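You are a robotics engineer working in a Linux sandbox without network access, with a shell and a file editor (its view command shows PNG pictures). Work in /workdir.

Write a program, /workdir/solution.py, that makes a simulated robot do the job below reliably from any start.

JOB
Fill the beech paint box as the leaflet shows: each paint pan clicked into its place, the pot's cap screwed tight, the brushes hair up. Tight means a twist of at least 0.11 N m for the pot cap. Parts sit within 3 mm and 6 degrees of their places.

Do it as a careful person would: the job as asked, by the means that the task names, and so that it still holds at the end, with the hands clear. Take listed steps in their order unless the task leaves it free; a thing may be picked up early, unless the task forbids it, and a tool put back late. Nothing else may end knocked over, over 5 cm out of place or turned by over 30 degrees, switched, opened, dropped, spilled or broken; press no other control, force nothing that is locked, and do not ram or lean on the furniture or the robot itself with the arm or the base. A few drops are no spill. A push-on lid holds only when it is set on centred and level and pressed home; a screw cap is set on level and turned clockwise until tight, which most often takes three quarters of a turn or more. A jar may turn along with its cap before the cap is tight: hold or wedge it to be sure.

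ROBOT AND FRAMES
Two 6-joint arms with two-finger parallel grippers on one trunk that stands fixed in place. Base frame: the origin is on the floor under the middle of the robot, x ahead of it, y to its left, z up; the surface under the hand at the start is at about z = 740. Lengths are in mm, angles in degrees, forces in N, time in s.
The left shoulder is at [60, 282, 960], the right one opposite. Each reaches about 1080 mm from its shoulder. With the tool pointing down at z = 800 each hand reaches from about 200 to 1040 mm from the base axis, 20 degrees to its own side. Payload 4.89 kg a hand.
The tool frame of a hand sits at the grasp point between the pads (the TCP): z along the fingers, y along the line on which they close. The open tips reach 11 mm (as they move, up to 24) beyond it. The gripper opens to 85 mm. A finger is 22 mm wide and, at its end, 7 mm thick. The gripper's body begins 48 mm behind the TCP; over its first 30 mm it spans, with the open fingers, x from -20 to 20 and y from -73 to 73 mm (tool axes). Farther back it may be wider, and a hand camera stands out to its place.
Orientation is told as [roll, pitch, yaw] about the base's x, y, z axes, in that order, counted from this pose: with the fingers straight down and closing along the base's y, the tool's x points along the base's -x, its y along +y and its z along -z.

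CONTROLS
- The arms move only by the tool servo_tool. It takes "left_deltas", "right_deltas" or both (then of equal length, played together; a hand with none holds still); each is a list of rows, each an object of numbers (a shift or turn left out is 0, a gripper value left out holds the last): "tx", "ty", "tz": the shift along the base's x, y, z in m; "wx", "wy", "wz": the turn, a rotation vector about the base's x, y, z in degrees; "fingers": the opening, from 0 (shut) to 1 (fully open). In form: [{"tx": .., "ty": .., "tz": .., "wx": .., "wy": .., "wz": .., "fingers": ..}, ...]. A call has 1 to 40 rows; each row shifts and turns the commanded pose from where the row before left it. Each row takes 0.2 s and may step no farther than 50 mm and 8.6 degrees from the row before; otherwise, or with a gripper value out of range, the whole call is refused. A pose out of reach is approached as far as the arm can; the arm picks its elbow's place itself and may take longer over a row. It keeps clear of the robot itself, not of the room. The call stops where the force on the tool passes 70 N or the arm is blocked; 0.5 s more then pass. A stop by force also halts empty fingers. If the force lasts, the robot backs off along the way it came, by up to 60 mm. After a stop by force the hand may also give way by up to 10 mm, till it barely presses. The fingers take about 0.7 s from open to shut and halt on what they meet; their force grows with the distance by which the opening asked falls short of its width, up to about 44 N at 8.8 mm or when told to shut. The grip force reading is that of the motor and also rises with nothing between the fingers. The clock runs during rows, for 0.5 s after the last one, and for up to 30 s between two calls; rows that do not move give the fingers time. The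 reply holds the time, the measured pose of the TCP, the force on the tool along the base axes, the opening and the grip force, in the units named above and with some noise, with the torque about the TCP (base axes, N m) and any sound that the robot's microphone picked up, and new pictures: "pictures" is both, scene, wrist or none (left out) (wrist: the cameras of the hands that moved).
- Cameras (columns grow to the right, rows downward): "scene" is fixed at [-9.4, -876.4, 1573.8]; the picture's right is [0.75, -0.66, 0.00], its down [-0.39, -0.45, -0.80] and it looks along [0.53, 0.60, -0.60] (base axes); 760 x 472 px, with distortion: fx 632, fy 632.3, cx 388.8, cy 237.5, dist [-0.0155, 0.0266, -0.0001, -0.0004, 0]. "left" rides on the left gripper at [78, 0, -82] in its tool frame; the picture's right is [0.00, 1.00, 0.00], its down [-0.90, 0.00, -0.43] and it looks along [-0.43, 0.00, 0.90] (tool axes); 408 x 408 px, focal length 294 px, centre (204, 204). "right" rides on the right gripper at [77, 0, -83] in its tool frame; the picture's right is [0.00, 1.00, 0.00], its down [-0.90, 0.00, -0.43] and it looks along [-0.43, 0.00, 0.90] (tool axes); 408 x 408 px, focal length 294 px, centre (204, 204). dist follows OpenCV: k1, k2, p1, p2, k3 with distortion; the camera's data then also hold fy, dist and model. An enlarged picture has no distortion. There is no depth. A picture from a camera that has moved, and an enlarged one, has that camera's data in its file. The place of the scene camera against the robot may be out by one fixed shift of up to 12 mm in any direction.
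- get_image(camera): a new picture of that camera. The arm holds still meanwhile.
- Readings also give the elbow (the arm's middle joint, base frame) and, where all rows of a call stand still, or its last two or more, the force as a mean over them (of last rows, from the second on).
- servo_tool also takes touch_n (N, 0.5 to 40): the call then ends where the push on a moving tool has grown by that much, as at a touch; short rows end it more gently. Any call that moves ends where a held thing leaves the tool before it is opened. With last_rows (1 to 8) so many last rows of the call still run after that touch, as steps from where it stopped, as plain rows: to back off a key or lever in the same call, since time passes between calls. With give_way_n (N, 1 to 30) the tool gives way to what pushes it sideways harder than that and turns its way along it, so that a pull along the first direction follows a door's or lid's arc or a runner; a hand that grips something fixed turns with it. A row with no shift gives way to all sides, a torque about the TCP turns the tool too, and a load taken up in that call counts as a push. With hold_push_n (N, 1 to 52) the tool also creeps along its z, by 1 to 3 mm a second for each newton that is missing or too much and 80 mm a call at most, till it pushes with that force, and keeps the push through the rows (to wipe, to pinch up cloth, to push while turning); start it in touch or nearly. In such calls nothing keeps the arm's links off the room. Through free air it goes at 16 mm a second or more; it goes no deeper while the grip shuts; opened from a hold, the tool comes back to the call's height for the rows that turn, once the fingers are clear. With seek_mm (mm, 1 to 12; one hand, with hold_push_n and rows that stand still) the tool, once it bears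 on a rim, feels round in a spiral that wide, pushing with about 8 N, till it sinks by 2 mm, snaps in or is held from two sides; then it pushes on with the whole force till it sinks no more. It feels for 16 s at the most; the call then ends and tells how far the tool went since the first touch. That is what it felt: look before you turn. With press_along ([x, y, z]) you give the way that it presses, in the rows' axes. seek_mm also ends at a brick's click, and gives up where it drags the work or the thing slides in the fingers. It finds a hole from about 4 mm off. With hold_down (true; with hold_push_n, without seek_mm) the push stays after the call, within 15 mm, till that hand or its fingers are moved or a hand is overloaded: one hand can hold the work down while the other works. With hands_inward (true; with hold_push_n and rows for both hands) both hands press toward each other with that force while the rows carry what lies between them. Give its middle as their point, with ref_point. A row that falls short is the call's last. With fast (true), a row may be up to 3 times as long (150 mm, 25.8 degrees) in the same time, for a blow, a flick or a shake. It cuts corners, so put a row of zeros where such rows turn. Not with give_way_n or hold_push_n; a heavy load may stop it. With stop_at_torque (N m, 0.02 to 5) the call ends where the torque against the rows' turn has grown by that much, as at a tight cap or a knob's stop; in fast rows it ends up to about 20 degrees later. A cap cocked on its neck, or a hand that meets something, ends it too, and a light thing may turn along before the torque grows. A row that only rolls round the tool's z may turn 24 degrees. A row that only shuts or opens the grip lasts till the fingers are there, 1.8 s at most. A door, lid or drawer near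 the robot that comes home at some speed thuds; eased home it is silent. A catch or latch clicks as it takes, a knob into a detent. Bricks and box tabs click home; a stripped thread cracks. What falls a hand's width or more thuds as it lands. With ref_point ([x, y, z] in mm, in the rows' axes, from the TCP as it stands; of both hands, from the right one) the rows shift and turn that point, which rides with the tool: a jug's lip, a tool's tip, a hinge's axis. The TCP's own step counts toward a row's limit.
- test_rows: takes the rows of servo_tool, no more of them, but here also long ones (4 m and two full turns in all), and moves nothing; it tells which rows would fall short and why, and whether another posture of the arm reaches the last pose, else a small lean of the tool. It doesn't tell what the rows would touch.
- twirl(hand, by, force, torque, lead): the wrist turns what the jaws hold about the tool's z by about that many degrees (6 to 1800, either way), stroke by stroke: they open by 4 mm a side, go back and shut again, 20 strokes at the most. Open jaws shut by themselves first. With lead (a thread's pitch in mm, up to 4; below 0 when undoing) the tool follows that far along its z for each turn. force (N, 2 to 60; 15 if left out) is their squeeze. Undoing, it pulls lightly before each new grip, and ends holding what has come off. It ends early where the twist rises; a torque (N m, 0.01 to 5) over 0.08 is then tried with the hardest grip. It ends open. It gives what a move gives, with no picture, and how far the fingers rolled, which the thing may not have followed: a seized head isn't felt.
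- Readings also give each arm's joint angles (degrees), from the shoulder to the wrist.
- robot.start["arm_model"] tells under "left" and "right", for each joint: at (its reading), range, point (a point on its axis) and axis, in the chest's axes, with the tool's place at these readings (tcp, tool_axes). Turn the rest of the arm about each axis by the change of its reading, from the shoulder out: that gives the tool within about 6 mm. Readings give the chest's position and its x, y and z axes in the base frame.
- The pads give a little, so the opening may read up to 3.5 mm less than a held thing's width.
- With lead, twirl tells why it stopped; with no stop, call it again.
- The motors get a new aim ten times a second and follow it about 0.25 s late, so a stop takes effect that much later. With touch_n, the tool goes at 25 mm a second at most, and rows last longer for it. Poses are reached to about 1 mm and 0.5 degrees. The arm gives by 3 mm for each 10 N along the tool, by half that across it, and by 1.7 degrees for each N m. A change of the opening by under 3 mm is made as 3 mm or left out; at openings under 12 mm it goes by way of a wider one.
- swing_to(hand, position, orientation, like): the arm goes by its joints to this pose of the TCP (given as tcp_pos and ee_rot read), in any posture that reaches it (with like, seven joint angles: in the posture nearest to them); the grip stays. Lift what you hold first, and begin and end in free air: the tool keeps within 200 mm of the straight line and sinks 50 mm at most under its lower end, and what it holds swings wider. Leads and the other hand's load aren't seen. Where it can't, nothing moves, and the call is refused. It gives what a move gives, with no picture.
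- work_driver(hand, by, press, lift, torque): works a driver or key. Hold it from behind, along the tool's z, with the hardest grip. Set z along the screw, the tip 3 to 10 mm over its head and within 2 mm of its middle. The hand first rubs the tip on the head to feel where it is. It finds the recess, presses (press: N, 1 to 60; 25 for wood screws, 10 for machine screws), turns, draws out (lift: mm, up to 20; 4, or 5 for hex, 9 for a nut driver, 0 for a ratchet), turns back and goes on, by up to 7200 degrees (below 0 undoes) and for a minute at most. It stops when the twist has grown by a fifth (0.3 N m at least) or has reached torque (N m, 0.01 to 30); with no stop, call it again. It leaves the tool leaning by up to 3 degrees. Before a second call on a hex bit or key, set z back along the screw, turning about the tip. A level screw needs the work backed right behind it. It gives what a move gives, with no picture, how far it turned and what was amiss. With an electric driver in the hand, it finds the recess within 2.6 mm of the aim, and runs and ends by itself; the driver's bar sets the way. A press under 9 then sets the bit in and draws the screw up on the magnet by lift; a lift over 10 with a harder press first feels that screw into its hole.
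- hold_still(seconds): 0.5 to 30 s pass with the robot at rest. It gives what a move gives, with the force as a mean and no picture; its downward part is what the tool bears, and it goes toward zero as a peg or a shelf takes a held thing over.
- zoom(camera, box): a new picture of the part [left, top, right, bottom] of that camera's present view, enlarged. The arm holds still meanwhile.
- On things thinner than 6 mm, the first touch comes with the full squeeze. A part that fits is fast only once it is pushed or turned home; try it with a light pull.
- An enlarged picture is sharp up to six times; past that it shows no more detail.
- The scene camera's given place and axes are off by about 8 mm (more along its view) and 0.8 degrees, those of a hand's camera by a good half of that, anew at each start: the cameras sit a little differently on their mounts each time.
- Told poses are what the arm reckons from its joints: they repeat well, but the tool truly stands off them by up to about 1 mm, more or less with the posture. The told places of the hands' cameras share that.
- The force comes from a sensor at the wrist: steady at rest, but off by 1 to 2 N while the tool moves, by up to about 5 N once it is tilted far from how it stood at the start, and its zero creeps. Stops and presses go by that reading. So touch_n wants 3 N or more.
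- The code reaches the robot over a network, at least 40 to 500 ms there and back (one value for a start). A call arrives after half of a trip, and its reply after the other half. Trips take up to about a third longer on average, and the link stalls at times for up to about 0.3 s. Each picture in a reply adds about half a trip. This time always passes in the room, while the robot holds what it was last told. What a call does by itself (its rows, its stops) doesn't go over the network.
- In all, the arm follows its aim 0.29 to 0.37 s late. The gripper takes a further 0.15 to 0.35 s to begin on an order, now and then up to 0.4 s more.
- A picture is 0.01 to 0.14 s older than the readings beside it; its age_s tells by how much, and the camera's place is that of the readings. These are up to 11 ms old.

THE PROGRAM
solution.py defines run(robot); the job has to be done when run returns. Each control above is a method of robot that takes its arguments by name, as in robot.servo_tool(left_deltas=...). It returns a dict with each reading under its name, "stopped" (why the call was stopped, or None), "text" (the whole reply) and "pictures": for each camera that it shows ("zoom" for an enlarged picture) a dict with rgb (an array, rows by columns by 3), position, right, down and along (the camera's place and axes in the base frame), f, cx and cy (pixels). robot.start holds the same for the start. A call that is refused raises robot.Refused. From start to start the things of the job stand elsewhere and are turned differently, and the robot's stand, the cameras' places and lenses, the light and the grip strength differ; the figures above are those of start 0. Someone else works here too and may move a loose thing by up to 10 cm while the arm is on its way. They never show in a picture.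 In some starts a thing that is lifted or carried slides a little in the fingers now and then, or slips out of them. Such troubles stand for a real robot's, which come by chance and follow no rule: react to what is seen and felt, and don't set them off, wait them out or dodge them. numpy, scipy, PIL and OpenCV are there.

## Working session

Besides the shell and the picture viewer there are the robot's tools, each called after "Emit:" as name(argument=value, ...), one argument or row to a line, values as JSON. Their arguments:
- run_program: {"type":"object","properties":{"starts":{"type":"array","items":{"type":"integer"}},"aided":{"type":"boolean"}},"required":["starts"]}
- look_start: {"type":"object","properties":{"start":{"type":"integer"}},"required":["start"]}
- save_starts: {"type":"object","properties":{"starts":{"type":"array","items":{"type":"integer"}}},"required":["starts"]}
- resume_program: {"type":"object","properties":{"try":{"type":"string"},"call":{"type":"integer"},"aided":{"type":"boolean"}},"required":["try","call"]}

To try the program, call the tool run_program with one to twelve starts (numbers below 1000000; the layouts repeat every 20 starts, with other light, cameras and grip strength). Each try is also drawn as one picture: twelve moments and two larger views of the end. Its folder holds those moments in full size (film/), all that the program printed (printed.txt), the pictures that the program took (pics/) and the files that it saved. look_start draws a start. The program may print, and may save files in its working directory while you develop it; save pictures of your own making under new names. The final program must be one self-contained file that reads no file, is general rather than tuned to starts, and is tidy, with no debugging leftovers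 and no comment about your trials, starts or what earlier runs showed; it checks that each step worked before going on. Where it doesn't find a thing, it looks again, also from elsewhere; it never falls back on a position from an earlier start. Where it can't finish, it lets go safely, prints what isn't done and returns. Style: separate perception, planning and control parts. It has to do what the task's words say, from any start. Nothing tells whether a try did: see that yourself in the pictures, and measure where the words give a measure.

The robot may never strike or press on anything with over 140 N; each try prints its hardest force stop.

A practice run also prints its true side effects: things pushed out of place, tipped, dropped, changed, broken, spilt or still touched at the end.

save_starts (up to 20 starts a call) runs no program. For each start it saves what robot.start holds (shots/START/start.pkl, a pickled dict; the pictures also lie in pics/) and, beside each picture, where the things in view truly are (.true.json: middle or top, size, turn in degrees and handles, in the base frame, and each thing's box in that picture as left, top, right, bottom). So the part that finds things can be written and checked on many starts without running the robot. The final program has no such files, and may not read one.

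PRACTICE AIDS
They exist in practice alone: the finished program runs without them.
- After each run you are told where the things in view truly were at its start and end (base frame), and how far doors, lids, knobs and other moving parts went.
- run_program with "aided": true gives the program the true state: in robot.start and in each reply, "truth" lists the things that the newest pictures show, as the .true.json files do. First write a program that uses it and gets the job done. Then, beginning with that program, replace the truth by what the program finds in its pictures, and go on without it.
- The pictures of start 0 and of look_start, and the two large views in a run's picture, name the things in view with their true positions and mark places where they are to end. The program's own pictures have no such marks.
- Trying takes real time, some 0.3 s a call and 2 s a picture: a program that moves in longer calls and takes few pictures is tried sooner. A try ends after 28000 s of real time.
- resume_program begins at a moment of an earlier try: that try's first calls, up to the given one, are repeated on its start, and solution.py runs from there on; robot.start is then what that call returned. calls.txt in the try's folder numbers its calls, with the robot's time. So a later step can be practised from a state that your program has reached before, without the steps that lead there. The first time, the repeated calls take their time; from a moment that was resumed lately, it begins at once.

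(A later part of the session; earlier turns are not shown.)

```bash
cd /workdir; cat dev/p4*.py
```

```text
# ======================================================================================
# Planning
# ======================================================================================

class Kinematics:
    """One arm's joints, from the model that the robot tells."""

    def __init__(self, start, side):
        model = start["arm_model"][side]
        chest = frame(start["chest position"], np.array(start["chest axes"]).T)
        self.live = np.array([np.any(axis) for axis in model["axis"]])
        self.zero = np.array(model["at"])[self.live]
        self.low, self.high = np.array(model["range"])[self.live].T
        self.points = apply(chest, model["point"])[self.live]
        self.axes = unit(np.array(model["axis"])[self.live] @ chest[:3, :3].T)
        tool_axes = Rotation.from_matrix(np.array(model["tool_axes"]).T).as_matrix()
        self.tool = chest @ frame(model["tcp"], tool_axes)

    def forward(self, joints):
        """The tool's pose, and a point on each joint's axis with its direction."""
        turn, shift = np.eye(3), np.zeros(3)
        points, axes = np.empty((6, 3)), np.empty((6, 3))
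        for i, angle in enumerate(joints - self.zero):
            points[i], axes[i] = turn @ self.points[i] + shift, turn @ self.axes[i]
            turn = turn @ rot(self.axes[i] * angle)
            shift = points[i] - turn @ self.points[i]
        return frame(shift, turn) @ self.tool, points, axes

    def follow(self, pose, joints):
        """The joint angles for a pose, carried on from nearby ones; None if out of reach."""
        joints = joints.copy()
        for _ in range(40):
            tool, points, axes = self.forward(joints)
            error = np.r_[(pose[:3, 3] - tool[:3, 3]) / 300,
                          np.radians(rotvec(pose[:3, :3] @ tool[:3, :3].T))]
            if np.abs(error).max() < 5e-4:
                return joints
            jacobian = np.r_[np.cross(axes, tool[:3, 3] - points).T / 300, axes.T]
            step = np.degrees(np.linalg.solve(jacobian.T @ jacobian + 1e-5 * np.eye(6),
                                              jacobian.T @ error))
            joints += step * min(1.0, 25 / np.abs(step).max())
            joints[2] = max(joints[2], self.low[2])
        return None

    def solve(self, pose):
        """The joint angles for a pose in the arm's usual posture; None if out of reach."""
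        joints = self.zero.copy()
        tool = self.forward(joints)[0]
        heading = rotvec(self.roll_between(tool, pose))[2]
        joints[5] += heading * np.sign(self.axes[5] @ self.tool[:3, 2])
        joints = self.follow(pose, joints)
        if joints is None:
            return None
        joints[5] = (joints[5] + 180) % 360 - 180
        return joints

    @staticmethod
    def roll_between(a, b):
        """The part of the turn from pose a to pose b that is a roll about the tool's z."""
        local = a[:3, :3].T @ b[:3, :3]
        roll = np.arctan2(local[1, 0] - local[0, 1], local[0, 0] + local[1, 1])
        return rot(Z * np.degrees(roll))

    def slack(self, joints):
        """How far the joints stay from their ends and from a straight elbow or wrist.

        At some rolls the gripper meets the forearm before the wrist is fully bent.
        """
        if joints is None:
            return -np.inf
        ends = np.minimum(joints - self.low, self.high - joints)
        bend = np.interp(joints[5] % 180, (12, 26, 78, 130), (168, 146, 146, 168))
        return min(ends.min(), joints[2] - 12, joints[4] - 12, 168 - joints[4],
                   3 * (bend - joints[4]))


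def skin_of(corners, spacing):
    """Points all over the block that holds these corners."""
    spans = list(zip(corners.min(0), corners.max(0)))
    points = block(*[np.linspace(a, b, int(np.ceil((b - a) / spacing)) + 1) for a, b in spans])
    return points[(np.isclose(points, corners.min(0)) | np.isclose(points, corners.max(0))).any(1)]


@lru_cache(None)
def hand_skin(gap):
    """Points all over the hand, each with the distance that it has to keep from other things."""
    solids = hand_shape(gap).solids
    tips = np.vstack([skin_of(solid.corners, 6) for solid in solids[:4]])
    rest = np.vstack([skin_of(solid.corners, 12) for solid in solids[4:]]
                     + [skin_of(corners, 12) for corners in WRIST]
                     + [lathe(*[(40, z) for z in range(-170, -94, 15)], count=16)])
    return np.vstack([tips, rest]), np.r_[np.full(len(tips), 1.0), np.full(len(rest), 5.0)]


def arm_points(kinematics, joints):
    """Points along the wrist and the forearm, which are some 55 mm thick around them."""
    tool, points, _ = kinematics.forward(joints)
    spine = [apply(tool, -170 * Z), apply(tool, -242 * Z), points[4], points[3], points[2]]
    return np.vstack([np.linspace(a, b, 4) for a, b in zip(spine, spine[1:])])


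def arm_bodies(kinematics, joints, gap, margin):
    """The whole arm, as something to keep clear of."""
    tool, points, _ = kinematics.forward(joints)
    spine = [apply(tool, -140 * Z), apply(tool, -242 * Z), *points[4:0:-1]]
    ball = unit(block(*[(-1, 0, 1)] * 3))
    links = [Solid(np.vstack([a + radius * ball, b + radius * ball]))
             for a, b, radius in zip(spine, spine[1:], (50, 62, 62, 65, 80))]
    wrist = [Solid(apply(tool, corners)) for corners in WRIST]
    return [(Shape("arm", links + wrist), frame(), margin), (hand_shape(round(gap)), tool, margin)]


def room_for(world, kinematics, pose, joints, gap, bodies, load=None):
    """The room left around the arm, the hand and its load (points in the tool frame)."""
    points, margins = hand_skin(round(gap))
    if load is not None:
        points, margins = np.vstack([points, load]), np.r_[margins, np.ones(len(load))]
    links = arm_points(kinematics, joints)
    return world.room(np.vstack([apply(pose, points), links]),
                      np.r_[margins, np.full(len(links), 58.0)], bodies)


def reachable(world, arm, pose, gap, bodies, rise=0.0):
    """The joints and the room at a pose that the arm can take, and rise or back off from."""
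    kinematics, joints = arm.kinematics, arm.kinematics.solve(pose)
    if kinematics.slack(joints) < 9 or any(alike(pose, other, 65, 12) for other in arm.barred):
        return None
    aways = [shifted(pose, way * part) for way in (Z, -pose[:3, 2])
             for part in (rise / 3, rise) if rise]
    if any(kinematics.slack(kinematics.follow(away, joints)) < 7 for away in aways[1::2]):
        return None
    room = min(room_for(world, kinematics, each, joints, gap, bodies + arm.neighbour)
               for each in (pose, *aways))
    return (joints, room) if room > 0 else None


def outreach(arm, point):
    """How far the point lies over on the other arm's side."""
    return max(0.0, -point[1] if arm.side == "left" else point[1])


# ---- Paths -------------------------------------------------------------------------------

EMPTY_STEP, LOADED_STEP, ROW_TURN = 45.0, 28.0, 8.0


def line(start, end, step=EMPTY_STEP):
    """Poses from after the start up to the end, each within a row of the one before."""
    shift, turn = end[:3, 3] - start[:3, 3], rotvec(end @ inverse(start))
    count = max(1, int(np.ceil(max(norm(shift) / step, norm(turn) / ROW_TURN))))
    return [frame(start[:3, 3] + shift * part, rot(turn * part) @ start[:3, :3])
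            for part in np.arange(1, count + 1) / count]


def crossing(kinematics, corners, ends, joints, step):
    """Poses along the corners, turning from one end to the other as the joints would."""
    lengths = np.r_[0, np.cumsum(norm(np.diff(corners, axis=0)) + 1e-6)]
    turns = [kinematics.forward(angles)[0][:3, :3] for angles in np.linspace(*joints, 13)]
    turns[0], turns[-1] = (end[:3, :3] for end in ends)
    swept = np.r_[0, np.cumsum([norm(rotvec(b @ a.T)) + 1e-6 for a, b in zip(turns, turns[1:])])]
    count = int(np.ceil(max(lengths[-1] / step, swept[-1] / ROW_TURN)))
    shares = np.arange(1, count + 1) / count
    rotations = Slerp(swept / swept[-1], Rotation.from_matrix(turns))(shares).as_matrix()
    places = np.array([np.interp(shares * lengths[-1], lengths, axis) for axis in corners.T]).T
    return [frame(place, rotation) for place, rotation in zip(places, rotations)]


def routes(world, kinematics, ends, joints, step):
    """Paths up, across and down to the end; the lowest and straightest come first."""
    a, b = (pose[:3, 3] for pose in ends)
    back = min(a[0], b[0], world.leaflet[0, 3] if world.leaflet is not None else np.inf)
    detours = [[]] + [[(max(420, back - extra), y) for y in ys] for extra in (0, 90, 200)
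                      for ys in ([(a[1] + b[1]) / 2], [a[1], b[1]])]
    choices = product((0, 30, 70, 130, 200), enumerate(detours))
    for lift, (_, detour) in sorted(choices, key=lambda choice: choice[0] + 35 * choice[1][0]):
        height = min(a[2], b[2]) + lift
        tops = [shifted(pose, Z * max(0, height - pose[2, 3])) for pose in ends]
        corners = np.array([tops[0][:3, 3], *[(x, y, height) for x, y in detour], tops[1][:3, 3]])
        path = crossing(kinematics, corners, ends, joints, step)
        if height > a[2] + 1:
            path = line(ends[0], tops[0], step) + [tops[0]] + path
        if height > b[2] + 1:
            path = path + [tops[1]] + line(tops[1], ends[1], step)
        yield path


def plan_path(world, kinematics, start, joints, end, gap, bodies, load=None):
    """The first route that keeps clear of everything; from a tight start it has to lead away."""
    def room(pose, angles):
        return room_for(world, kinematics, pose, angles, gap, bodies, load)

    def is_clear(path):
        angles = joints
        for before, pose in zip([start, *path], path):
            angles = kinematics.follow(pose, angles)
            if kinematics.slack(angles) < min(3, kinematics.slack(joints) - 10):
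                return False
            for each in line(before, pose, 23):
                if room(each, angles) < min(needed, at_first + norm((each - start)[:3, 3]) / 5):
                    return False
        return True

    last = kinematics.solve(end)
    if kinematics.slack(last) < 3:
        return None
    at_first = room(start, joints) - 2
    needed = np.clip(min(at_first, room(end, last) - 2), -1, 10)
    step = EMPTY_STEP if load is None else LOADED_STEP
    return next(filter(is_clear, routes(world, kinematics, (start, end), (joints, last), step)),
                None)


def free_roll(world, arm, cap, step):
    """Poses that turn the hand about the cap's axis, as far as the wrist and the room allow."""
    poses, joints, bodies = [], arm.joints, world.obstacles(cap, cap.base)
    for count in range(1, 80):
        pose = swivelled(arm.pose, cap.pose[:3, 3], Z * step * count)
        joints = arm.kinematics.follow(pose, joints)
        if arm.kinematics.slack(joints) < 4 or \
                room_for(world, arm.kinematics, pose, joints, arm.gap, bodies) < 0:
            break
        poses.append(pose)
    return poses


# ---- Grasps ------------------------------------------------------------------------------

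HOVER = 50.0


def styles(leans, asides=(0,), floors=(2.5,)):
    """Groups of (lean, shift aside, finger tips' height above the thing's bottom), best first."""
    return [sorted({(lean * a, aside * b, floor) for a, b in product((1, -1), (1, -1))})
            for floor, aside, lean in product(floors, asides, leans)]


PLAIN_STYLES = styles((0, 9))
LEANING_STYLES = styles((18, 28))
AWKWARD_STYLES = styles((0, 9, 18, 28), (0, 6), (2.2, 5, 7))
BRUSH_STYLES = styles((18, 27, 36), floors=(-5, 2))
LYING_BRUSH_STYLES = styles((0, 18, 35), (0, 18, 34), (2, 4))


@dataclass
class Transfer:
    """One way to carry a thing: the arm, the tool's pose in the thing's frame, and the goal."""
    arm: object
    hold: np.ndarray
    width: float
    goal: np.ndarray
    home: bool

    @property
    def opening(self):
        return self.width + (11 if self.home else 7)


def closing_axes(shape, ups):
    """The directions along which the jaws can hold the thing with either of these sides up."""
    if abs(ups[0] @ ups[1]) < 0.5:
        axes = [np.cross(*ups)]
    elif ups[0][2] and not shape.period:
        axes = [rot(Z * yaw) @ X for yaw in range(0, 180, 30)]
    else:
        axes = [axis for axis in np.eye(3) if axis @ ups[0] == 0 and axis @ shape.size < 60]
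    return [sign * axis for axis in axes for sign in (1, -1)]


@lru_cache(None)
def flank(shape, closing):
    """The points of the shape that a pad closing along this direction can touch."""
    solid = shape.solids[0]
    points = block(*map(np.arange, solid.corners.min(0) + 0.3, solid.corners.max(0)))
    points = points[solid.distance(points) < 0]
    return points[points @ closing > (points @ closing).max() - 0.6]


def holds(shape, ups, place_floor, style):
    """The tool's poses in the thing's frame that suit both its sides up, with the widths held."""
    lean, aside, pick_floor = style
    point = shape.centre if shape.grasp is None else shape.grasp
    tips_over = ups[0] @ ups[1] < 0.5 and not shape.slender
    for closing in closing_axes(shape, ups):
        along = rot(closing * lean) @ -unit(ups[0] + ups[1])
        if shape.slender and abs(along[2]) > 0.6:
            continue
        across, options = np.cross(closing, along), []
        for shift in range(-12, 13, 2) if tips_over else [aside]:
            tip = point + across * shift
            tip += along * min(8.0, *[
                (tip @ up - shape.bottom(up) - 11 * abs(across @ up) - floor) / -(along @ up)
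                for up, floor in zip(ups, (pick_floor, place_floor))])
            touched = flank(shape, tuple(closing.round(3))) - tip
            touched = touched[(touched @ along < 0) & (abs(touched @ across) < 11)]
            options.append((len(touched), tip, touched))
        count, tip, touched = max(options, key=first)
        if count and norm(np.ptp(touched, axis=0)) > 5:
            width = np.ptp(shape.corners @ closing)
            yield frame(tip - along * tip_reach(width), np.c_[across, closing, along]), width


class Planner:
    """Chooses the arm and the hold for the next thing to be done with a thing."""

    def __init__(self, world, arms, thing):
        self.world, self.arms, self.thing = world, arms, thing
        self.others, self.known = world.obstacles(thing), {}

    def once(self, question, arm, tool, gap):
        """The answer to a question about a pose of the hand; it is worked out only once."""
        key = question, arm, round(gap), *np.round(tool[:3] * [100, 100, 100, 3]).ravel()
            self.known[key] = question(arm, tool, gap)

    def joints(self, arm, tool, gap):
        found = reachable(self.world, arm, tool, gap, self.others, HOVER)
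        return found and found[0]

    def box_in_view(self, arm, tool, gap):
        """The length of the box's edges that the camera sees from a little above this pose."""
        view = arm.wide.seen_from(shifted(tool, Z * (self.thing.depth + 15)), gap)
        bodies = [view.hand, *self.world.parts(self.thing)]
        return visible_edges(view, BOX, self.world.box, bodies)[3].sum()

    def ranked(self, pose, grips, goals, home):
        """The transfers that these holds allow, the handiest and best seen first."""
        options, screens = [], self.world.screens(self.thing)
        for arm, (hold, width), goal in product(self.arms, grips, goals):
            if home and (goal @ hold @ arm.eye.mount)[2, 2] > -0.5:
                continue
            transfer = Transfer(arm, hold, width, goal, home)
            pick = self.once(self.joints, arm, pose @ hold, transfer.opening)
            place = None if pick is None else self.once(self.joints, arm, goal @ hold, width + 7)
            if place is None:
                continue
            view = self.once(self.box_in_view, arm, goal @ hold, width) if home else np.inf
            unseen = hidden((pose @ hold @ arm.eye.mount)[:3, 3],
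                            apply(pose, self.thing.shape.face), screens).mean()
            slack = min(map(arm.kinematics.slack, (pick, place)))
            cost = (abs(pick - place).max() + abs(pick - arm.joints).max() / 2
                    + 8 * max(0, 30 - slack) + outreach(arm, pose[:3, 3]) / 2 - 80 * arm.busy
                    + max(0, 350 - view) + 400 * unseen - 4 * width)
            options.append((cost, transfer))
        return [transfer for _, transfer in sorted(options, key=first)]

    def has_path(self, pose, transfer):
        arm = transfer.arm
        start, end = (shifted(each @ transfer.hold, Z * HOVER) for each in (pose, transfer.goal))
        load = apply(inverse(transfer.hold), skin_of(self.thing.shape.corners, 12))
        return plan_path(self.world, arm.kinematics, start, arm.kinematics.solve(start), end,
                         transfer.width, self.others + arm.neighbour, load) is not None

    def transfers(self, pose, goals, floor, groups, home):
        """The best few for each group of styles; a standing brush is taken from any side."""
        shape, ups = self.thing.shape, [upward(pose)]
        if shape.slender and ups[0][2]:
            ups = [rot(Z * yaw) @ X for yaw in range(0, 360, 20)]
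        for group in groups:
            grips = [grip for up, style in product(ups, group)
                     for grip in holds(shape, (up, upward(goals[0])), floor, style)]
            yield from self.ranked(pose, grips, goals, home)[:4]

    def homeward(self, pose, groups):
        """The transfers from this pose into the thing's place."""
        thing, home = self.thing, self.world.home(self.thing)
        goals = [home @ turned(Z * yaw) for yaw in range(0, 360, thing.shape.period or 20)]
        if thing.shape.slender:
            return self.transfers(pose, goals, 0, BRUSH_STYLES, True)
        if tilt_of(pose) > 1:
            return iter(())
        return self.transfers(pose, goals, 5.5 if thing.base else thing.depth + 1.7, groups, True)

    def free_places(self, xs, ys, bodies):
        """Those of these places on the table that have room around them."""
        reach = self.thing.shape.radius + 45
        around = np.vstack([circle(radius, 8, count=16) for radius in np.linspace(0, reach, 5)])
        return [place for place in block(xs, ys, [self.world.table])
                if self.world.distances(around + place, bodies).min() > 6]

    def next_up(self, pose):
        """The side to have up after a quarter turn toward the way that it is taken home."""
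        return X if self.thing.shape.slender or upward(pose)[2] < -0.5 else Z

    def rests(self, place, up):
        return [self.thing.shape.resting(up, place, yaw) for yaw in range(0, 360, 30)]

    def leads_on(self, pose, place):
        """Whether the next step would be easy from this pose at that place."""
        up = self.next_up(pose)
        if up @ upward(pose) > 0.5:
            return any(self.homeward(pose, PLAIN_STYLES))
        return any(self.transfers(pose, self.rests(place, up), 2.2, PLAIN_STYLES, False))

    def relays(self, up):
        """The transfers to a free place that both arms reach, to lie there with this side up."""
        shape, pose = self.thing.shape, self.thing.pose
        if shape.slender and upward(pose)[2]:
            return
        places = self.free_places(range(380, 700, 30), range(-330, 331, 30), self.others)
        places.sort(key=lambda place: norm(place - pose[:3, 3]) + abs(place[1])
                    + 1.5 * norm(place - self.world.box[:3, 3]))
        for place in places[:36:6]:
            goals = [goal for goal in self.rests(place, up) if self.leads_on(goal, place)]
            if goals:
                groups = LYING_BRUSH_STYLES if shape.slender else AWKWARD_STYLES
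                yield from self.transfers(pose, goals, 2.2, groups, False)

    def carry(self, afresh=False):
        """Straight home if that is easy; else, or to start afresh, by way of a free place."""
        pose = self.thing.pose
        direct, relays = self.homeward(pose, PLAIN_STYLES), self.relays(self.next_up(pose))
        ways = chain(*((relays, direct) if afresh else (direct, relays)),
                     self.homeward(pose, LEANING_STYLES), self.relays(upward(pose)))
        return next(chain(filter(partial(self.has_path, pose), ways), self.drags()), None)

    def drags(self):
        """Ways to draw a thing that is hemmed in toward more room, with shut fingers on its top."""
        shape, pose = self.thing.shape, self.thing.pose
        outline = apply(pose, skin_of(shape.corners, 8))
        top = outline[:, 2] = apply(pose, shape.corners)[:, 2].max()
        way = max(circle(35, 0, count=24), key=lambda way: sum(
            self.world.distances(outline + way * part, self.others).mean() for part in (0.2, 0.5, 1)))
        for ahead, lean in product((0, 6), (0, 15, 30)):
            tip = np.r_[shape.middle(pose)[:2], top + 6] + unit(way) * ahead
            tools = [frame(tip, rot(np.cross(Z, unit(way)) * lean))
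                     @ hand_pose(Z * tip_reach(0), yaw=yaw) for yaw in range(0, 360, 30)]
            yield from self.ranked(pose, [(inverse(pose) @ tool, 0) for tool in tools],
                                   [shifted(pose, way)], False)

    def put_back(self, arm):
        """Where the held thing came from or, if the box may be there, the nearest free place."""
        world, shape, source = self.world, self.thing.shape, arm.source
        bodies, middle = self.others + [(BOX, world.box, world.box_doubt)], shape.middle(source)
        if world.box_doubt and world.distances(middle[None] + 30 * Z, bodies[-1:]) < 30:
            places = self.free_places(range(380, 800, 30), range(-480, 481, 30), bodies)
            for place in sorted(places, key=lambda place: norm(place - middle)):
                pose = shape.lowered(shifted(source, place - middle), world.table)
                if reachable(world, arm, shifted(pose @ inverse(arm.held), 5 * Z), OPEN,
                             bodies, HOVER):
                    return pose
        return source

    def regrip(self):
        """A hold on the thing where it stands."""
        pose = self.thing.pose
        return next(self.transfers(pose, [pose], 5.5, PLAIN_STYLES, False), None)

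    def righting(self):
        """A hold on a brush as it should stand, with the jaws closing against its lean."""
        home = self.world.home(self.thing)
        lean = unit((inverse(home) @ self.thing.pose)[:3, 2] * [1, 1, 0])
        for aside in (0, 20, -20, 35, -35, 50, -50):
            grips = [grip for way in (90, -90) for style in chain(*BRUSH_STYLES) for grip in
                     holds(self.thing.shape, (rot(Z * (way + aside)) @ lean, Z), 0, style)]
            for transfer in self.ranked(home, grips, [home], True):
                return transfer
        return None

    def press(self):
        """A pose of the shut fingers just above the thing."""
        pose, above = self.thing.pose, self.thing.shape.size[2] + tip_reach(0) + 6
        grips = [(hand_pose(Z * above, yaw=yaw), 0) for yaw in range(0, 360, 90)]
        return next(iter(self.ranked(pose, grips, [pose], False)), None)


# ---- Viewpoints --------------------------------------------------------------------------

def hand_pose(position, roll=0.0, pitch=0.0, yaw=0.0):
    turn = Rotation.from_euler("xyz", [roll, pitch, yaw], degrees=True).as_matrix()
    return frame(position, turn @ FINGERS_DOWN)


def viewpoints(world, arm, target, distance):
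    """Safe poses, with their joints, that have the target a little above the picture's middle."""
    bodies, found = world.obstacles(), []
    for roll, pitch, yaw in product((-20, 0, 20), (0, 25, 42), range(-140, 141, 35)):
        pose = turned(Z * yaw) @ hand_pose((0, 0, 0), roll, pitch)
        pose = shifted(pose, target - apply(pose @ arm.eye.mount, unit(Z - 0.12 * Y) * distance))
        reach = reachable(world, arm, pose, OPEN, bodies)
        if reach and reach[1] > 20:
            found.append((pose, reach[0]))
    return found


def spread_out(arm, options, count, difference):
    """That many of the viewpoints: the nearest one, and those most unlike the ones before."""
    chosen = sorted(options, key=lambda option: abs(option[1] - arm.joints).max())[:1]
    while 0 < len(chosen) < min(count, len(options)):
        chosen.append(max(options, key=lambda option: min(
            difference(option, other) for other in chosen)))
    return chosen


def calibration_viewpoints(world, arm, count):
    """Poses over the box that are turned far from each other, in the order of the wrist's roll."""
    def difference(a, b):
        return min(90, norm(rotvec(a[0] @ inverse(b[0])))) \
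            + 2 * angle_between(a[0][:3, 2], b[0][:3, 2])

    chosen = spread_out(arm, viewpoints(world, arm, BOX.middle(world.box), 310), count, difference)
    return [pose for pose, _ in sorted(chosen, key=lambda option: option[1][5])]


def stereo_viewpoints(world, arms, target, distance):
    """An arm, and up to three poses from which it sees the target from different sides."""
    def difference(a, b):
        return min(45, angle_between(a[0][:3, :3] @ sight, b[0][:3, :3] @ sight)) \
            - abs(a[1] - b[1]).max() / 20

    options = []
    for arm in arms:
        sight = arm.eye.mount[:3, 2]
        views = spread_out(arm, viewpoints(world, arm, target, distance), 3, difference)
        worth = sum(difference(*pair) for pair in combinations(views, 2)) \
            + 25 * arm.busy - outreach(arm, target) / 6
        options.append((worth + 100 * len(views), arm, [pose for pose, _ in views]))
    return max(options, key=first)[1:]


def overview_poses(side, other_ones):
    """High poses from which a hand sees its half of the table."""
    sign, shift = (1 if side == "left" else -1), 70 * other_ones
    return [hand_pose((x - shift, sign * (y - shift), 1045), pitch=pitch) for x, y, pitch in
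            ((640, 450, 25), (640, 150, 25), (780, 150, 0), (780, 450, 0))]


def parking_pose(side):
    return hand_pose((400, 480 if side == "left" else -480, 1020))


def parked_bodies(arm):
    return arm_bodies(arm.kinematics, arm.kinematics.solve(parking_pose(arm.side)), OPEN, 40.0)
```

```bash
cd /workdir; cat dev/p5*.py
```

```text
# ======================================================================================
# Control
# ======================================================================================

class Trouble(Exception):
    """A step did not work out; it may be tried again."""


def lose(thing, reason):
    """Marks the thing as one that has to be looked for, and gives the trouble to raise."""
    thing.lost = True
    return Trouble(reason)


def insist(action, tries=3):
    """Does the action, and again if it ends in trouble; the last trouble is passed on."""
    for _ in range(tries - 1):
        try:
            return action()
        except Trouble as trouble:
            print(f"Trying again, as {trouble}.")
    return action()


class Arm:
    """One arm with its gripper and camera."""

    def __init__(self, robot, side):
        self.robot, self.side = robot, side
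        self.kinematics = Kinematics(robot.start, side)
        self.bias = frame()     # from the told pose to the one that the camera's place implies
        self.busy = True        # not parked
        self.neighbour = []     # the other arm, parked
        self.barred = []        # poses that it failed to get to
        self.table = None       # the table's height as this arm reckons it
        self.thing = None       # what it holds,
        self.held = None        # that thing's pose in the tool frame,
        self.source = None      # and where it was taken from
        self.heard = ""
        self.read(robot.start)
        picture = robot.start["pictures"][side]
        self.eye = Eye(inverse(self.pose) @ camera_pose(picture))
        self.wide = Picture(picture, self.eye, self.gap)

    def read(self, reply):
        self.told = hand_pose(reply[self.side + "_tcp_pos"], *reply[self.side + "_ee_rot"])
        self.joints = np.array(reply[self.side + "_joint angles"])[self.kinematics.live]
        self.gap = reply[self.side + "_finger_gap"]
        self.stopped = reply["stopped"] or ""
        self.heard += str(reply.get("heard", ""))
        self.stands_at(self.told @ self.bias)

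    def stands_at(self, pose):
        self.pose = pose
        if self.thing:
            self.thing.pose = pose @ self.held

    def hold(self, thing, pose):
        self.thing, self.held, thing.pose = thing, inverse(self.pose) @ pose, pose

    @property
    def load(self):
        """Points on what it holds, in the tool frame."""
        return apply(self.held, skin_of(self.thing.shape.corners, 12)) if self.thing else None

    def send(self, rows, **options):
        gap, thing = self.gap, self.thing
        try:
            self.read(self.robot.servo_tool(**{self.side + "_deltas": rows}, **options))
        except self.robot.Refused as refusal:
            raise Trouble(f"a move was refused ({refusal})") from refusal
        if thing and ("left the tool" in self.stopped or self.gap < gap - 4):
            brief(self, 'slip')
            self.thing, thing.pose = None, thing.shape.lowered(thing.pose, self.table)
            raise lose(thing, "it slipped out of the fingers")

    def play(self, poses, gap=None, **options):
        """Sends the tool through the poses, until something stops it."""
        rows = []
        for before, after in zip([self.pose, *poses], poses):
            step = np.r_[(after[:3, 3] - before[:3, 3]) / 1000, rotvec(after @ inverse(before))]
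            rows.append(dict(zip(("tx", "ty", "tz", "wx", "wy", "wz"), map(float, step))))
        if gap is not None:
            rows[len(rows) // 3]["fingers"] = float(gap / OPEN)
        for start in range(0, len(rows), 40):
            self.send(rows[start:start + 40], **options)
            if self.stopped:
                break

    def move(self, poses, gap=None):
        """Goes through the poses; if it doesn't get to the last one, it comes back."""
        path = [self.pose, *poses]
        self.play(poses, gap)
        if not alike(self.pose, path[-1], 8, 4):
            brief(self, 'missed'); log(self.joints, [l for l in self.reply['text'].splitlines() if 'reach' in l])
            self.barred.append(path[-1])
            passed = path[int(np.argmin([norm(pose[:3, 3] - self.pose[:3, 3]) + 5 * norm(
                rotvec(pose @ inverse(self.pose))) for pose in path]))::-1]
            self.play(line(self.pose, passed[0]) + passed[1:])
            raise Trouble("the arm did not get where it was sent")

    def go(self, pose):
        self.move(line(self.pose, pose, LOADED_STEP))

    def rise(self, height):
        self.go(shifted(self.pose, Z * height))

    def feel(self, pose, force=4.0, step=4.0):
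        """Goes slowly toward the pose; tells whether it met something."""
        self.play(line(self.pose, pose, step), touch_n=force)
        return bool(self.stopped)

    def feel_down(self, depth, force=4.0, step=3.0):
        return self.feel(shifted(self.pose, -Z * depth), force, step)

    def feel_round(self):
        """Lets a held thing that bears on a rim feel round for its seat."""
        self.send([{}] * 3, hold_push_n=8, seek_mm=2, press_along=[0, 0, -1])

    def push_down(self, force):
        """Pushes with that force for a moment, and then draws back."""
        self.send([{}] * 8, hold_push_n=force)
        brief(self, 'pressed')
        self.send([{"tz": 0.04}])

    def fingers(self, gap):
        self.send([{"fingers": float(gap / OPEN)}])

    def let_go(self):
        self.thing = None
        self.fingers(self.gap + 9)
        self.go(self.pose @ frame(-Z * HOVER))

    def look(self, point=None, width=None):
        """A picture of the whole view, or of a field of that width around the point."""
        size = self.wide.size
        middle, half = size / 2, size[0] / 2
        if point is not None:
            local = apply(inverse(self.pose @ self.eye.mount @ self.eye.error), point)
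            half = np.clip(self.wide.focus * width / 2 / local[2], half / 6, half)
            middle = np.clip(middle + self.wide.focus * local[:2] / local[2], half, size - half)
        box = [float(edge) for edge in (*(middle - half), *(middle + half))]
        picture = Picture(self.robot.zoom(camera=self.side, box=box)["pictures"]["zoom"],
                          self.eye, self.gap)
        self.bias = inverse(self.told) @ picture.tool
        self.stands_at(picture.tool)
        return picture


class Mover:
    """Takes the arms from place to place without touching anything."""

    def __init__(self, world, arms):
        self.world, self.arms = world, arms
        for arm in arms:
            arm.neighbour = parked_bodies(self.other(arm))

    def other(self, arm):
        return self.arms[arm is self.arms[0]]

    def busy_first(self):
        return sorted(self.arms, key=lambda arm: not arm.busy)

    def travel(self, arm, pose, gap=None):
        other = self.other(arm)
        bodies = self.world.obstacles(arm.thing) + arm_bodies(
            other.kinematics, other.joints, other.gap, 25.0)
        path = plan_path(self.world, arm.kinematics, arm.pose, arm.joints, pose,
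                         max(gap or 0, arm.gap), bodies, arm.load)
        if path is None:
            log('no path', arm.side, P6(arm.pose), arm.joints, P6(pose))
            arm.barred.append(pose)
            raise Trouble("there is no clear way for the arm")
        arm.busy = True
        arm.move(path, gap)

    def park(self, arm):
        if arm.busy:
            self.travel(arm, parking_pose(arm.side))
            arm.busy = False

    def send(self, arm, pose, gap=None):
        """Gets the other arm out of the way, and this one to the pose."""
        self.park(self.other(arm))
        self.travel(arm, pose, gap)

    def tour(self, arm, poses):
        """Takes the open hand to each of the poses that it can get to, and halts there."""
        for pose in poses:
            try:
                self.send(arm, pose, OPEN)
            except Trouble:
                continue
            yield pose


class Scout:
    """Moves the cameras about to learn where everything is."""

    def __init__(self, world, mover):
        self.world, self.mover, self.arms = world, mover, mover.arms
        self.sweeps = 0

    def sweep(self):
        """Takes each arm in turn over its half of the table, with a picture from each stop."""
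        self.sweeps += 1
        for arm in self.mover.busy_first():
            poses = overview_poses(arm.side, self.sweeps // 3 % 2)
            if apart(poses[-1], arm.pose) < apart(poses[0], arm.pose):
                poses.reverse()
            for _ in self.mover.tour(arm, poses):
                yield arm, arm.look()

    def survey(self):
        """Finds the box and the leaflet, calibrates both cameras and takes stock."""
        world, pictures = self.world, []
        for arm in self.arms:
            arm.go(hand_pose((*arm.pose[:2, 3], max(1045, arm.pose[2, 3]))))
        for _ in range(4):
            pictures += [picture for _, picture in self.sweep()]
            for arm in self.arms:
                arm.eye.table_tint = table_tint(
                    [picture for picture in (arm.wide, *pictures) if picture.eye is arm.eye])
            world.box = find_box(pictures, world.table)
            world.leaflet = find_leaflet(pictures, world.table)
            if world.box is not None and world.leaflet is not None:
                break
        else:
            raise Trouble("the paint box or its leaflet is not to be seen")
        for arm in self.mover.busy_first():
            insist(partial(self.calibrate, arm))
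        world.table = np.mean([arm.table for arm in self.arms])
        leaflet = find_leaflet(pictures, world.table)
        world.leaflet = world.leaflet if leaflet is None else leaflet
        self.take_stock()

    def view_box(self, arm):
        """Fits the box to what the arm sees from afar; None if it is not about where it was."""
        world, wide = self.world, arm.look()
        poses = [world.box @ turned(Z * yaw) for yaw in range(-6, 7, 2)]
        spread, bodies = (15, 15, 5, 1, 1, 4), world.parts()
        pose = fit([wide], BOX, search(wide, BOX, poses, 25, 2.5)[1], (5, 3, 2), spread, bodies).pose
        pictures = [wide] + [arm.look(apply(pose, (x, 0, BOARD_TOP)), 190) for x in (-55, 55)]
        result = replace(fit(pictures, BOX, pose, (1.5, 0.8, 0.5), spread, bodies), tolerance=0.6)
        log('view_box', round(result.support, 2), P6(inverse(world.box) @ result.pose))
        if result.support > 0.65 and tilt_of(result.pose) < 0.6 * arm.eye.doubt + 0.3:
            return result
        return None

    def views_of_box(self, arm, count):
        """Fits of the box from up to that many sides; it is sought anew if it has been moved."""
        world = self.world
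        for attempt in range(3):
            poses = calibration_viewpoints(world, arm, count + attempt)
            results = [self.view_box(arm) for _ in self.mover.tour(arm, poses)]
            results = [result for result in results if result]
            if len(results) > 0.6 * count:
                world.move_box(level((*results[-1].pose[:2, 3], world.table),
                                     yaw_of(results[-1].pose)))
                return results
            box = find_box([picture for _, picture in self.sweep()], world.table)
            if box is not None:
                world.move_box(box)
        raise Trouble("the paint box is not to be seen")

    def check_box(self):
        self.views_of_box(self.mover.busy_first()[0], 1)

    def calibrate(self, arm):
        """Learns the camera's true mounting from views of the box, and its height by a touch."""
        world, results = self.world, self.views_of_box(arm, 5)
        views = [agreed_matches(result) for result in results]
        box, disagreement = calibrate(arm.eye, views, world.box, 3.0)
        log('calibrated', arm.side, round(disagreement, 1), P6(box), P6(arm.eye.error))
        if disagreement > 4:
            arm.eye.error, arm.eye.scale = frame(), 1.0
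            raise Trouble("the views of the box do not agree")
        world.box = level(box[:3, 3], yaw_of(box))
        touched = level((*box[:2, 3], self.touch_board(arm)), yaw_of(box))
        if abs(touched[2, 3] - box[2, 3]) < 5:
            world.box = calibrate(arm.eye, views, touched, 0.4)[0]
        arm.table, arm.eye.doubt = world.box[2, 3], 1.5
        arm.eye.middle = finger_middle([result.matches[0].picture for result in results])
        log('touched', touched[2, 3], P6(world.box), P6(arm.eye.error), 'middle', arm.eye.middle)

    def touch_board(self, arm):
        """The table's height, from a touch of the shut fingers on the box's bare wood."""
        world, options = self.world, []
        spot = apply(world.box, (47, -8, BOARD_TOP + tip_reach(0) + 40))
        for pose in [hand_pose(spot, yaw=yaw) for yaw in range(-150, 151, 30)]:
            found = reachable(world, arm, shifted(pose, -20 * Z), 0, world.obstacles(), HOVER)
            if found:
                options.append((abs(found[0] - arm.joints).max(), pose))
        if not options:
            return world.box[2, 3]
        self.mover.send(arm, min(options, key=first)[1], 0)
        arm.look()
        arm.feel_down(48, step=4)
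        height = arm.pose[2, 3] - tip_reach(0) - BOARD_TOP
        arm.rise(HOVER)
        return height

    def notice(self, arm, picture, things, bodies):
        """Zooms in on whatever in the picture the bodies don't explain, to see what it is."""
        found, shapes = [], [shape for shape in RESTING_UPS if not shape.slender]

        def keep(candidates):
            found.extend([seen for seen in candidates
                          if seen.quality > 0.42 and assign([seen], things)][:1])

        for brush in [thing for thing in things if thing.shape.slender]:
            for middle, yaw in long_patches(picture, brush.tint, arm.table + BRUSH_HEIGHT, bodies):
                keep([recognise_brush(arm.look(middle, 200), brush, middle, yaw)])
        bodies = bodies + [seen.body for seen in found]
        for spot, size in strange_spots(picture, arm.table, bodies):
            if size < 90 and all(norm(seen.shape.middle(seen.pose) - spot) > 14 for seen in found):
                keep(recognise(arm.look(spot, 100), spot, shapes, arm.table))
        return found

    def take_stock(self):
        """Sweeps the table for all the things that are not yet in the box."""
        wanted, found = [thing for thing in self.world.things if not thing.done], []
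        for thing in wanted:
            thing.lost = True
        for arm, picture in self.sweep():
            bodies = self.world.known_bodies() + [seen.body for seen in found]
            found += self.notice(arm, picture, wanted, bodies)
            if len(assign(found, wanted)) == len(wanted):
                break
        for thing, seen in assign(found, wanted):
            thing.pose, thing.lost = seen.pose, thing.shape.slender
            log('stock', thing.name, round(seen.quality, 2), round(colour_gap(seen.tint, thing.tint), 1), thing.shape.middle(seen.pose))
        for thing in wanted:
            if thing.shape.slender and thing.pose is not None:
                self.examine(thing, thing.shape.middle(thing.pose), 20)

    def examine(self, thing, middle, reach):
        """Looks for the thing from three sides, within the reach of the point."""
        width = 2 * (reach + thing.shape.radius) + 20
        arm, poses = stereo_viewpoints(self.world, self.arms, middle, max(280, 1.1 * width))
        pictures = [arm.look(middle, width) for _ in self.mover.tour(arm, poses)]
        pose = locate(pictures, self.world, thing, middle, reach) if len(pictures) > 1 else None
        if pose is not None and reach > 20:
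            thing.pose = pose
            self.examine(thing, thing.shape.middle(pose), 20)
        elif pose is not None:
            self.world.record(thing, pose)

    def likely_places(self, thing):
        """Points with a reach around them: its last place, strange spots, and the box."""
        world, shape = self.world, thing.shape
        if thing.pose is not None:
            last = shape.middle(thing.pose)
            if world.near_home(thing):
                yield shape.middle(world.home(thing)), 20
            yield np.array([*last[:2], world.table + 18]), 105
        for arm, picture in self.sweep():
            for spot, size in strange_spots(picture, arm.table, world.known_bodies()):
                if 0.8 * shape.radius < size < 2.5 * shape.radius + 25:
                    yield spot, 60 if shape.slender else 20
        for x in (-60, 60):
            yield apply(world.box, (x, 0, BOARD_TOP)), 105

    def find(self, thing):
        """Looks for a thing that has been moved or dropped, or was not seen so far."""
        for middle, reach in self.likely_places(thing):
            log('find', thing.name, middle, reach)
            self.examine(thing, middle, reach)
            if not thing.lost:
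                return
        raise Trouble("it is nowhere to be seen")

    def inspect(self, things):
        """Looks at the box from three sides; a thing that isn't in its place is done no more."""
        world, pictures = self.world, []
        for result in self.views_of_box(self.mover.busy_first()[0], 3):
            for matches in result.matches:
                matches.picture.told = world.box @ inverse(result.pose) @ matches.picture.told
                pictures.append(matches.picture)
        poses = {thing: pose_at_home(pictures, world, thing) for thing in things}
        right = [thing for thing, pose in poses.items()
                 if pose is not None and world.at_home(thing, pose)]
        for thing, pose in poses.items():
            if not any(thing in (each, each.base) for each in right):
                thing.done, thing.fast, thing.lost = False, False, True
                if pose is not None and world.in_hole(thing, pose):
                    world.record(thing, pose)
```

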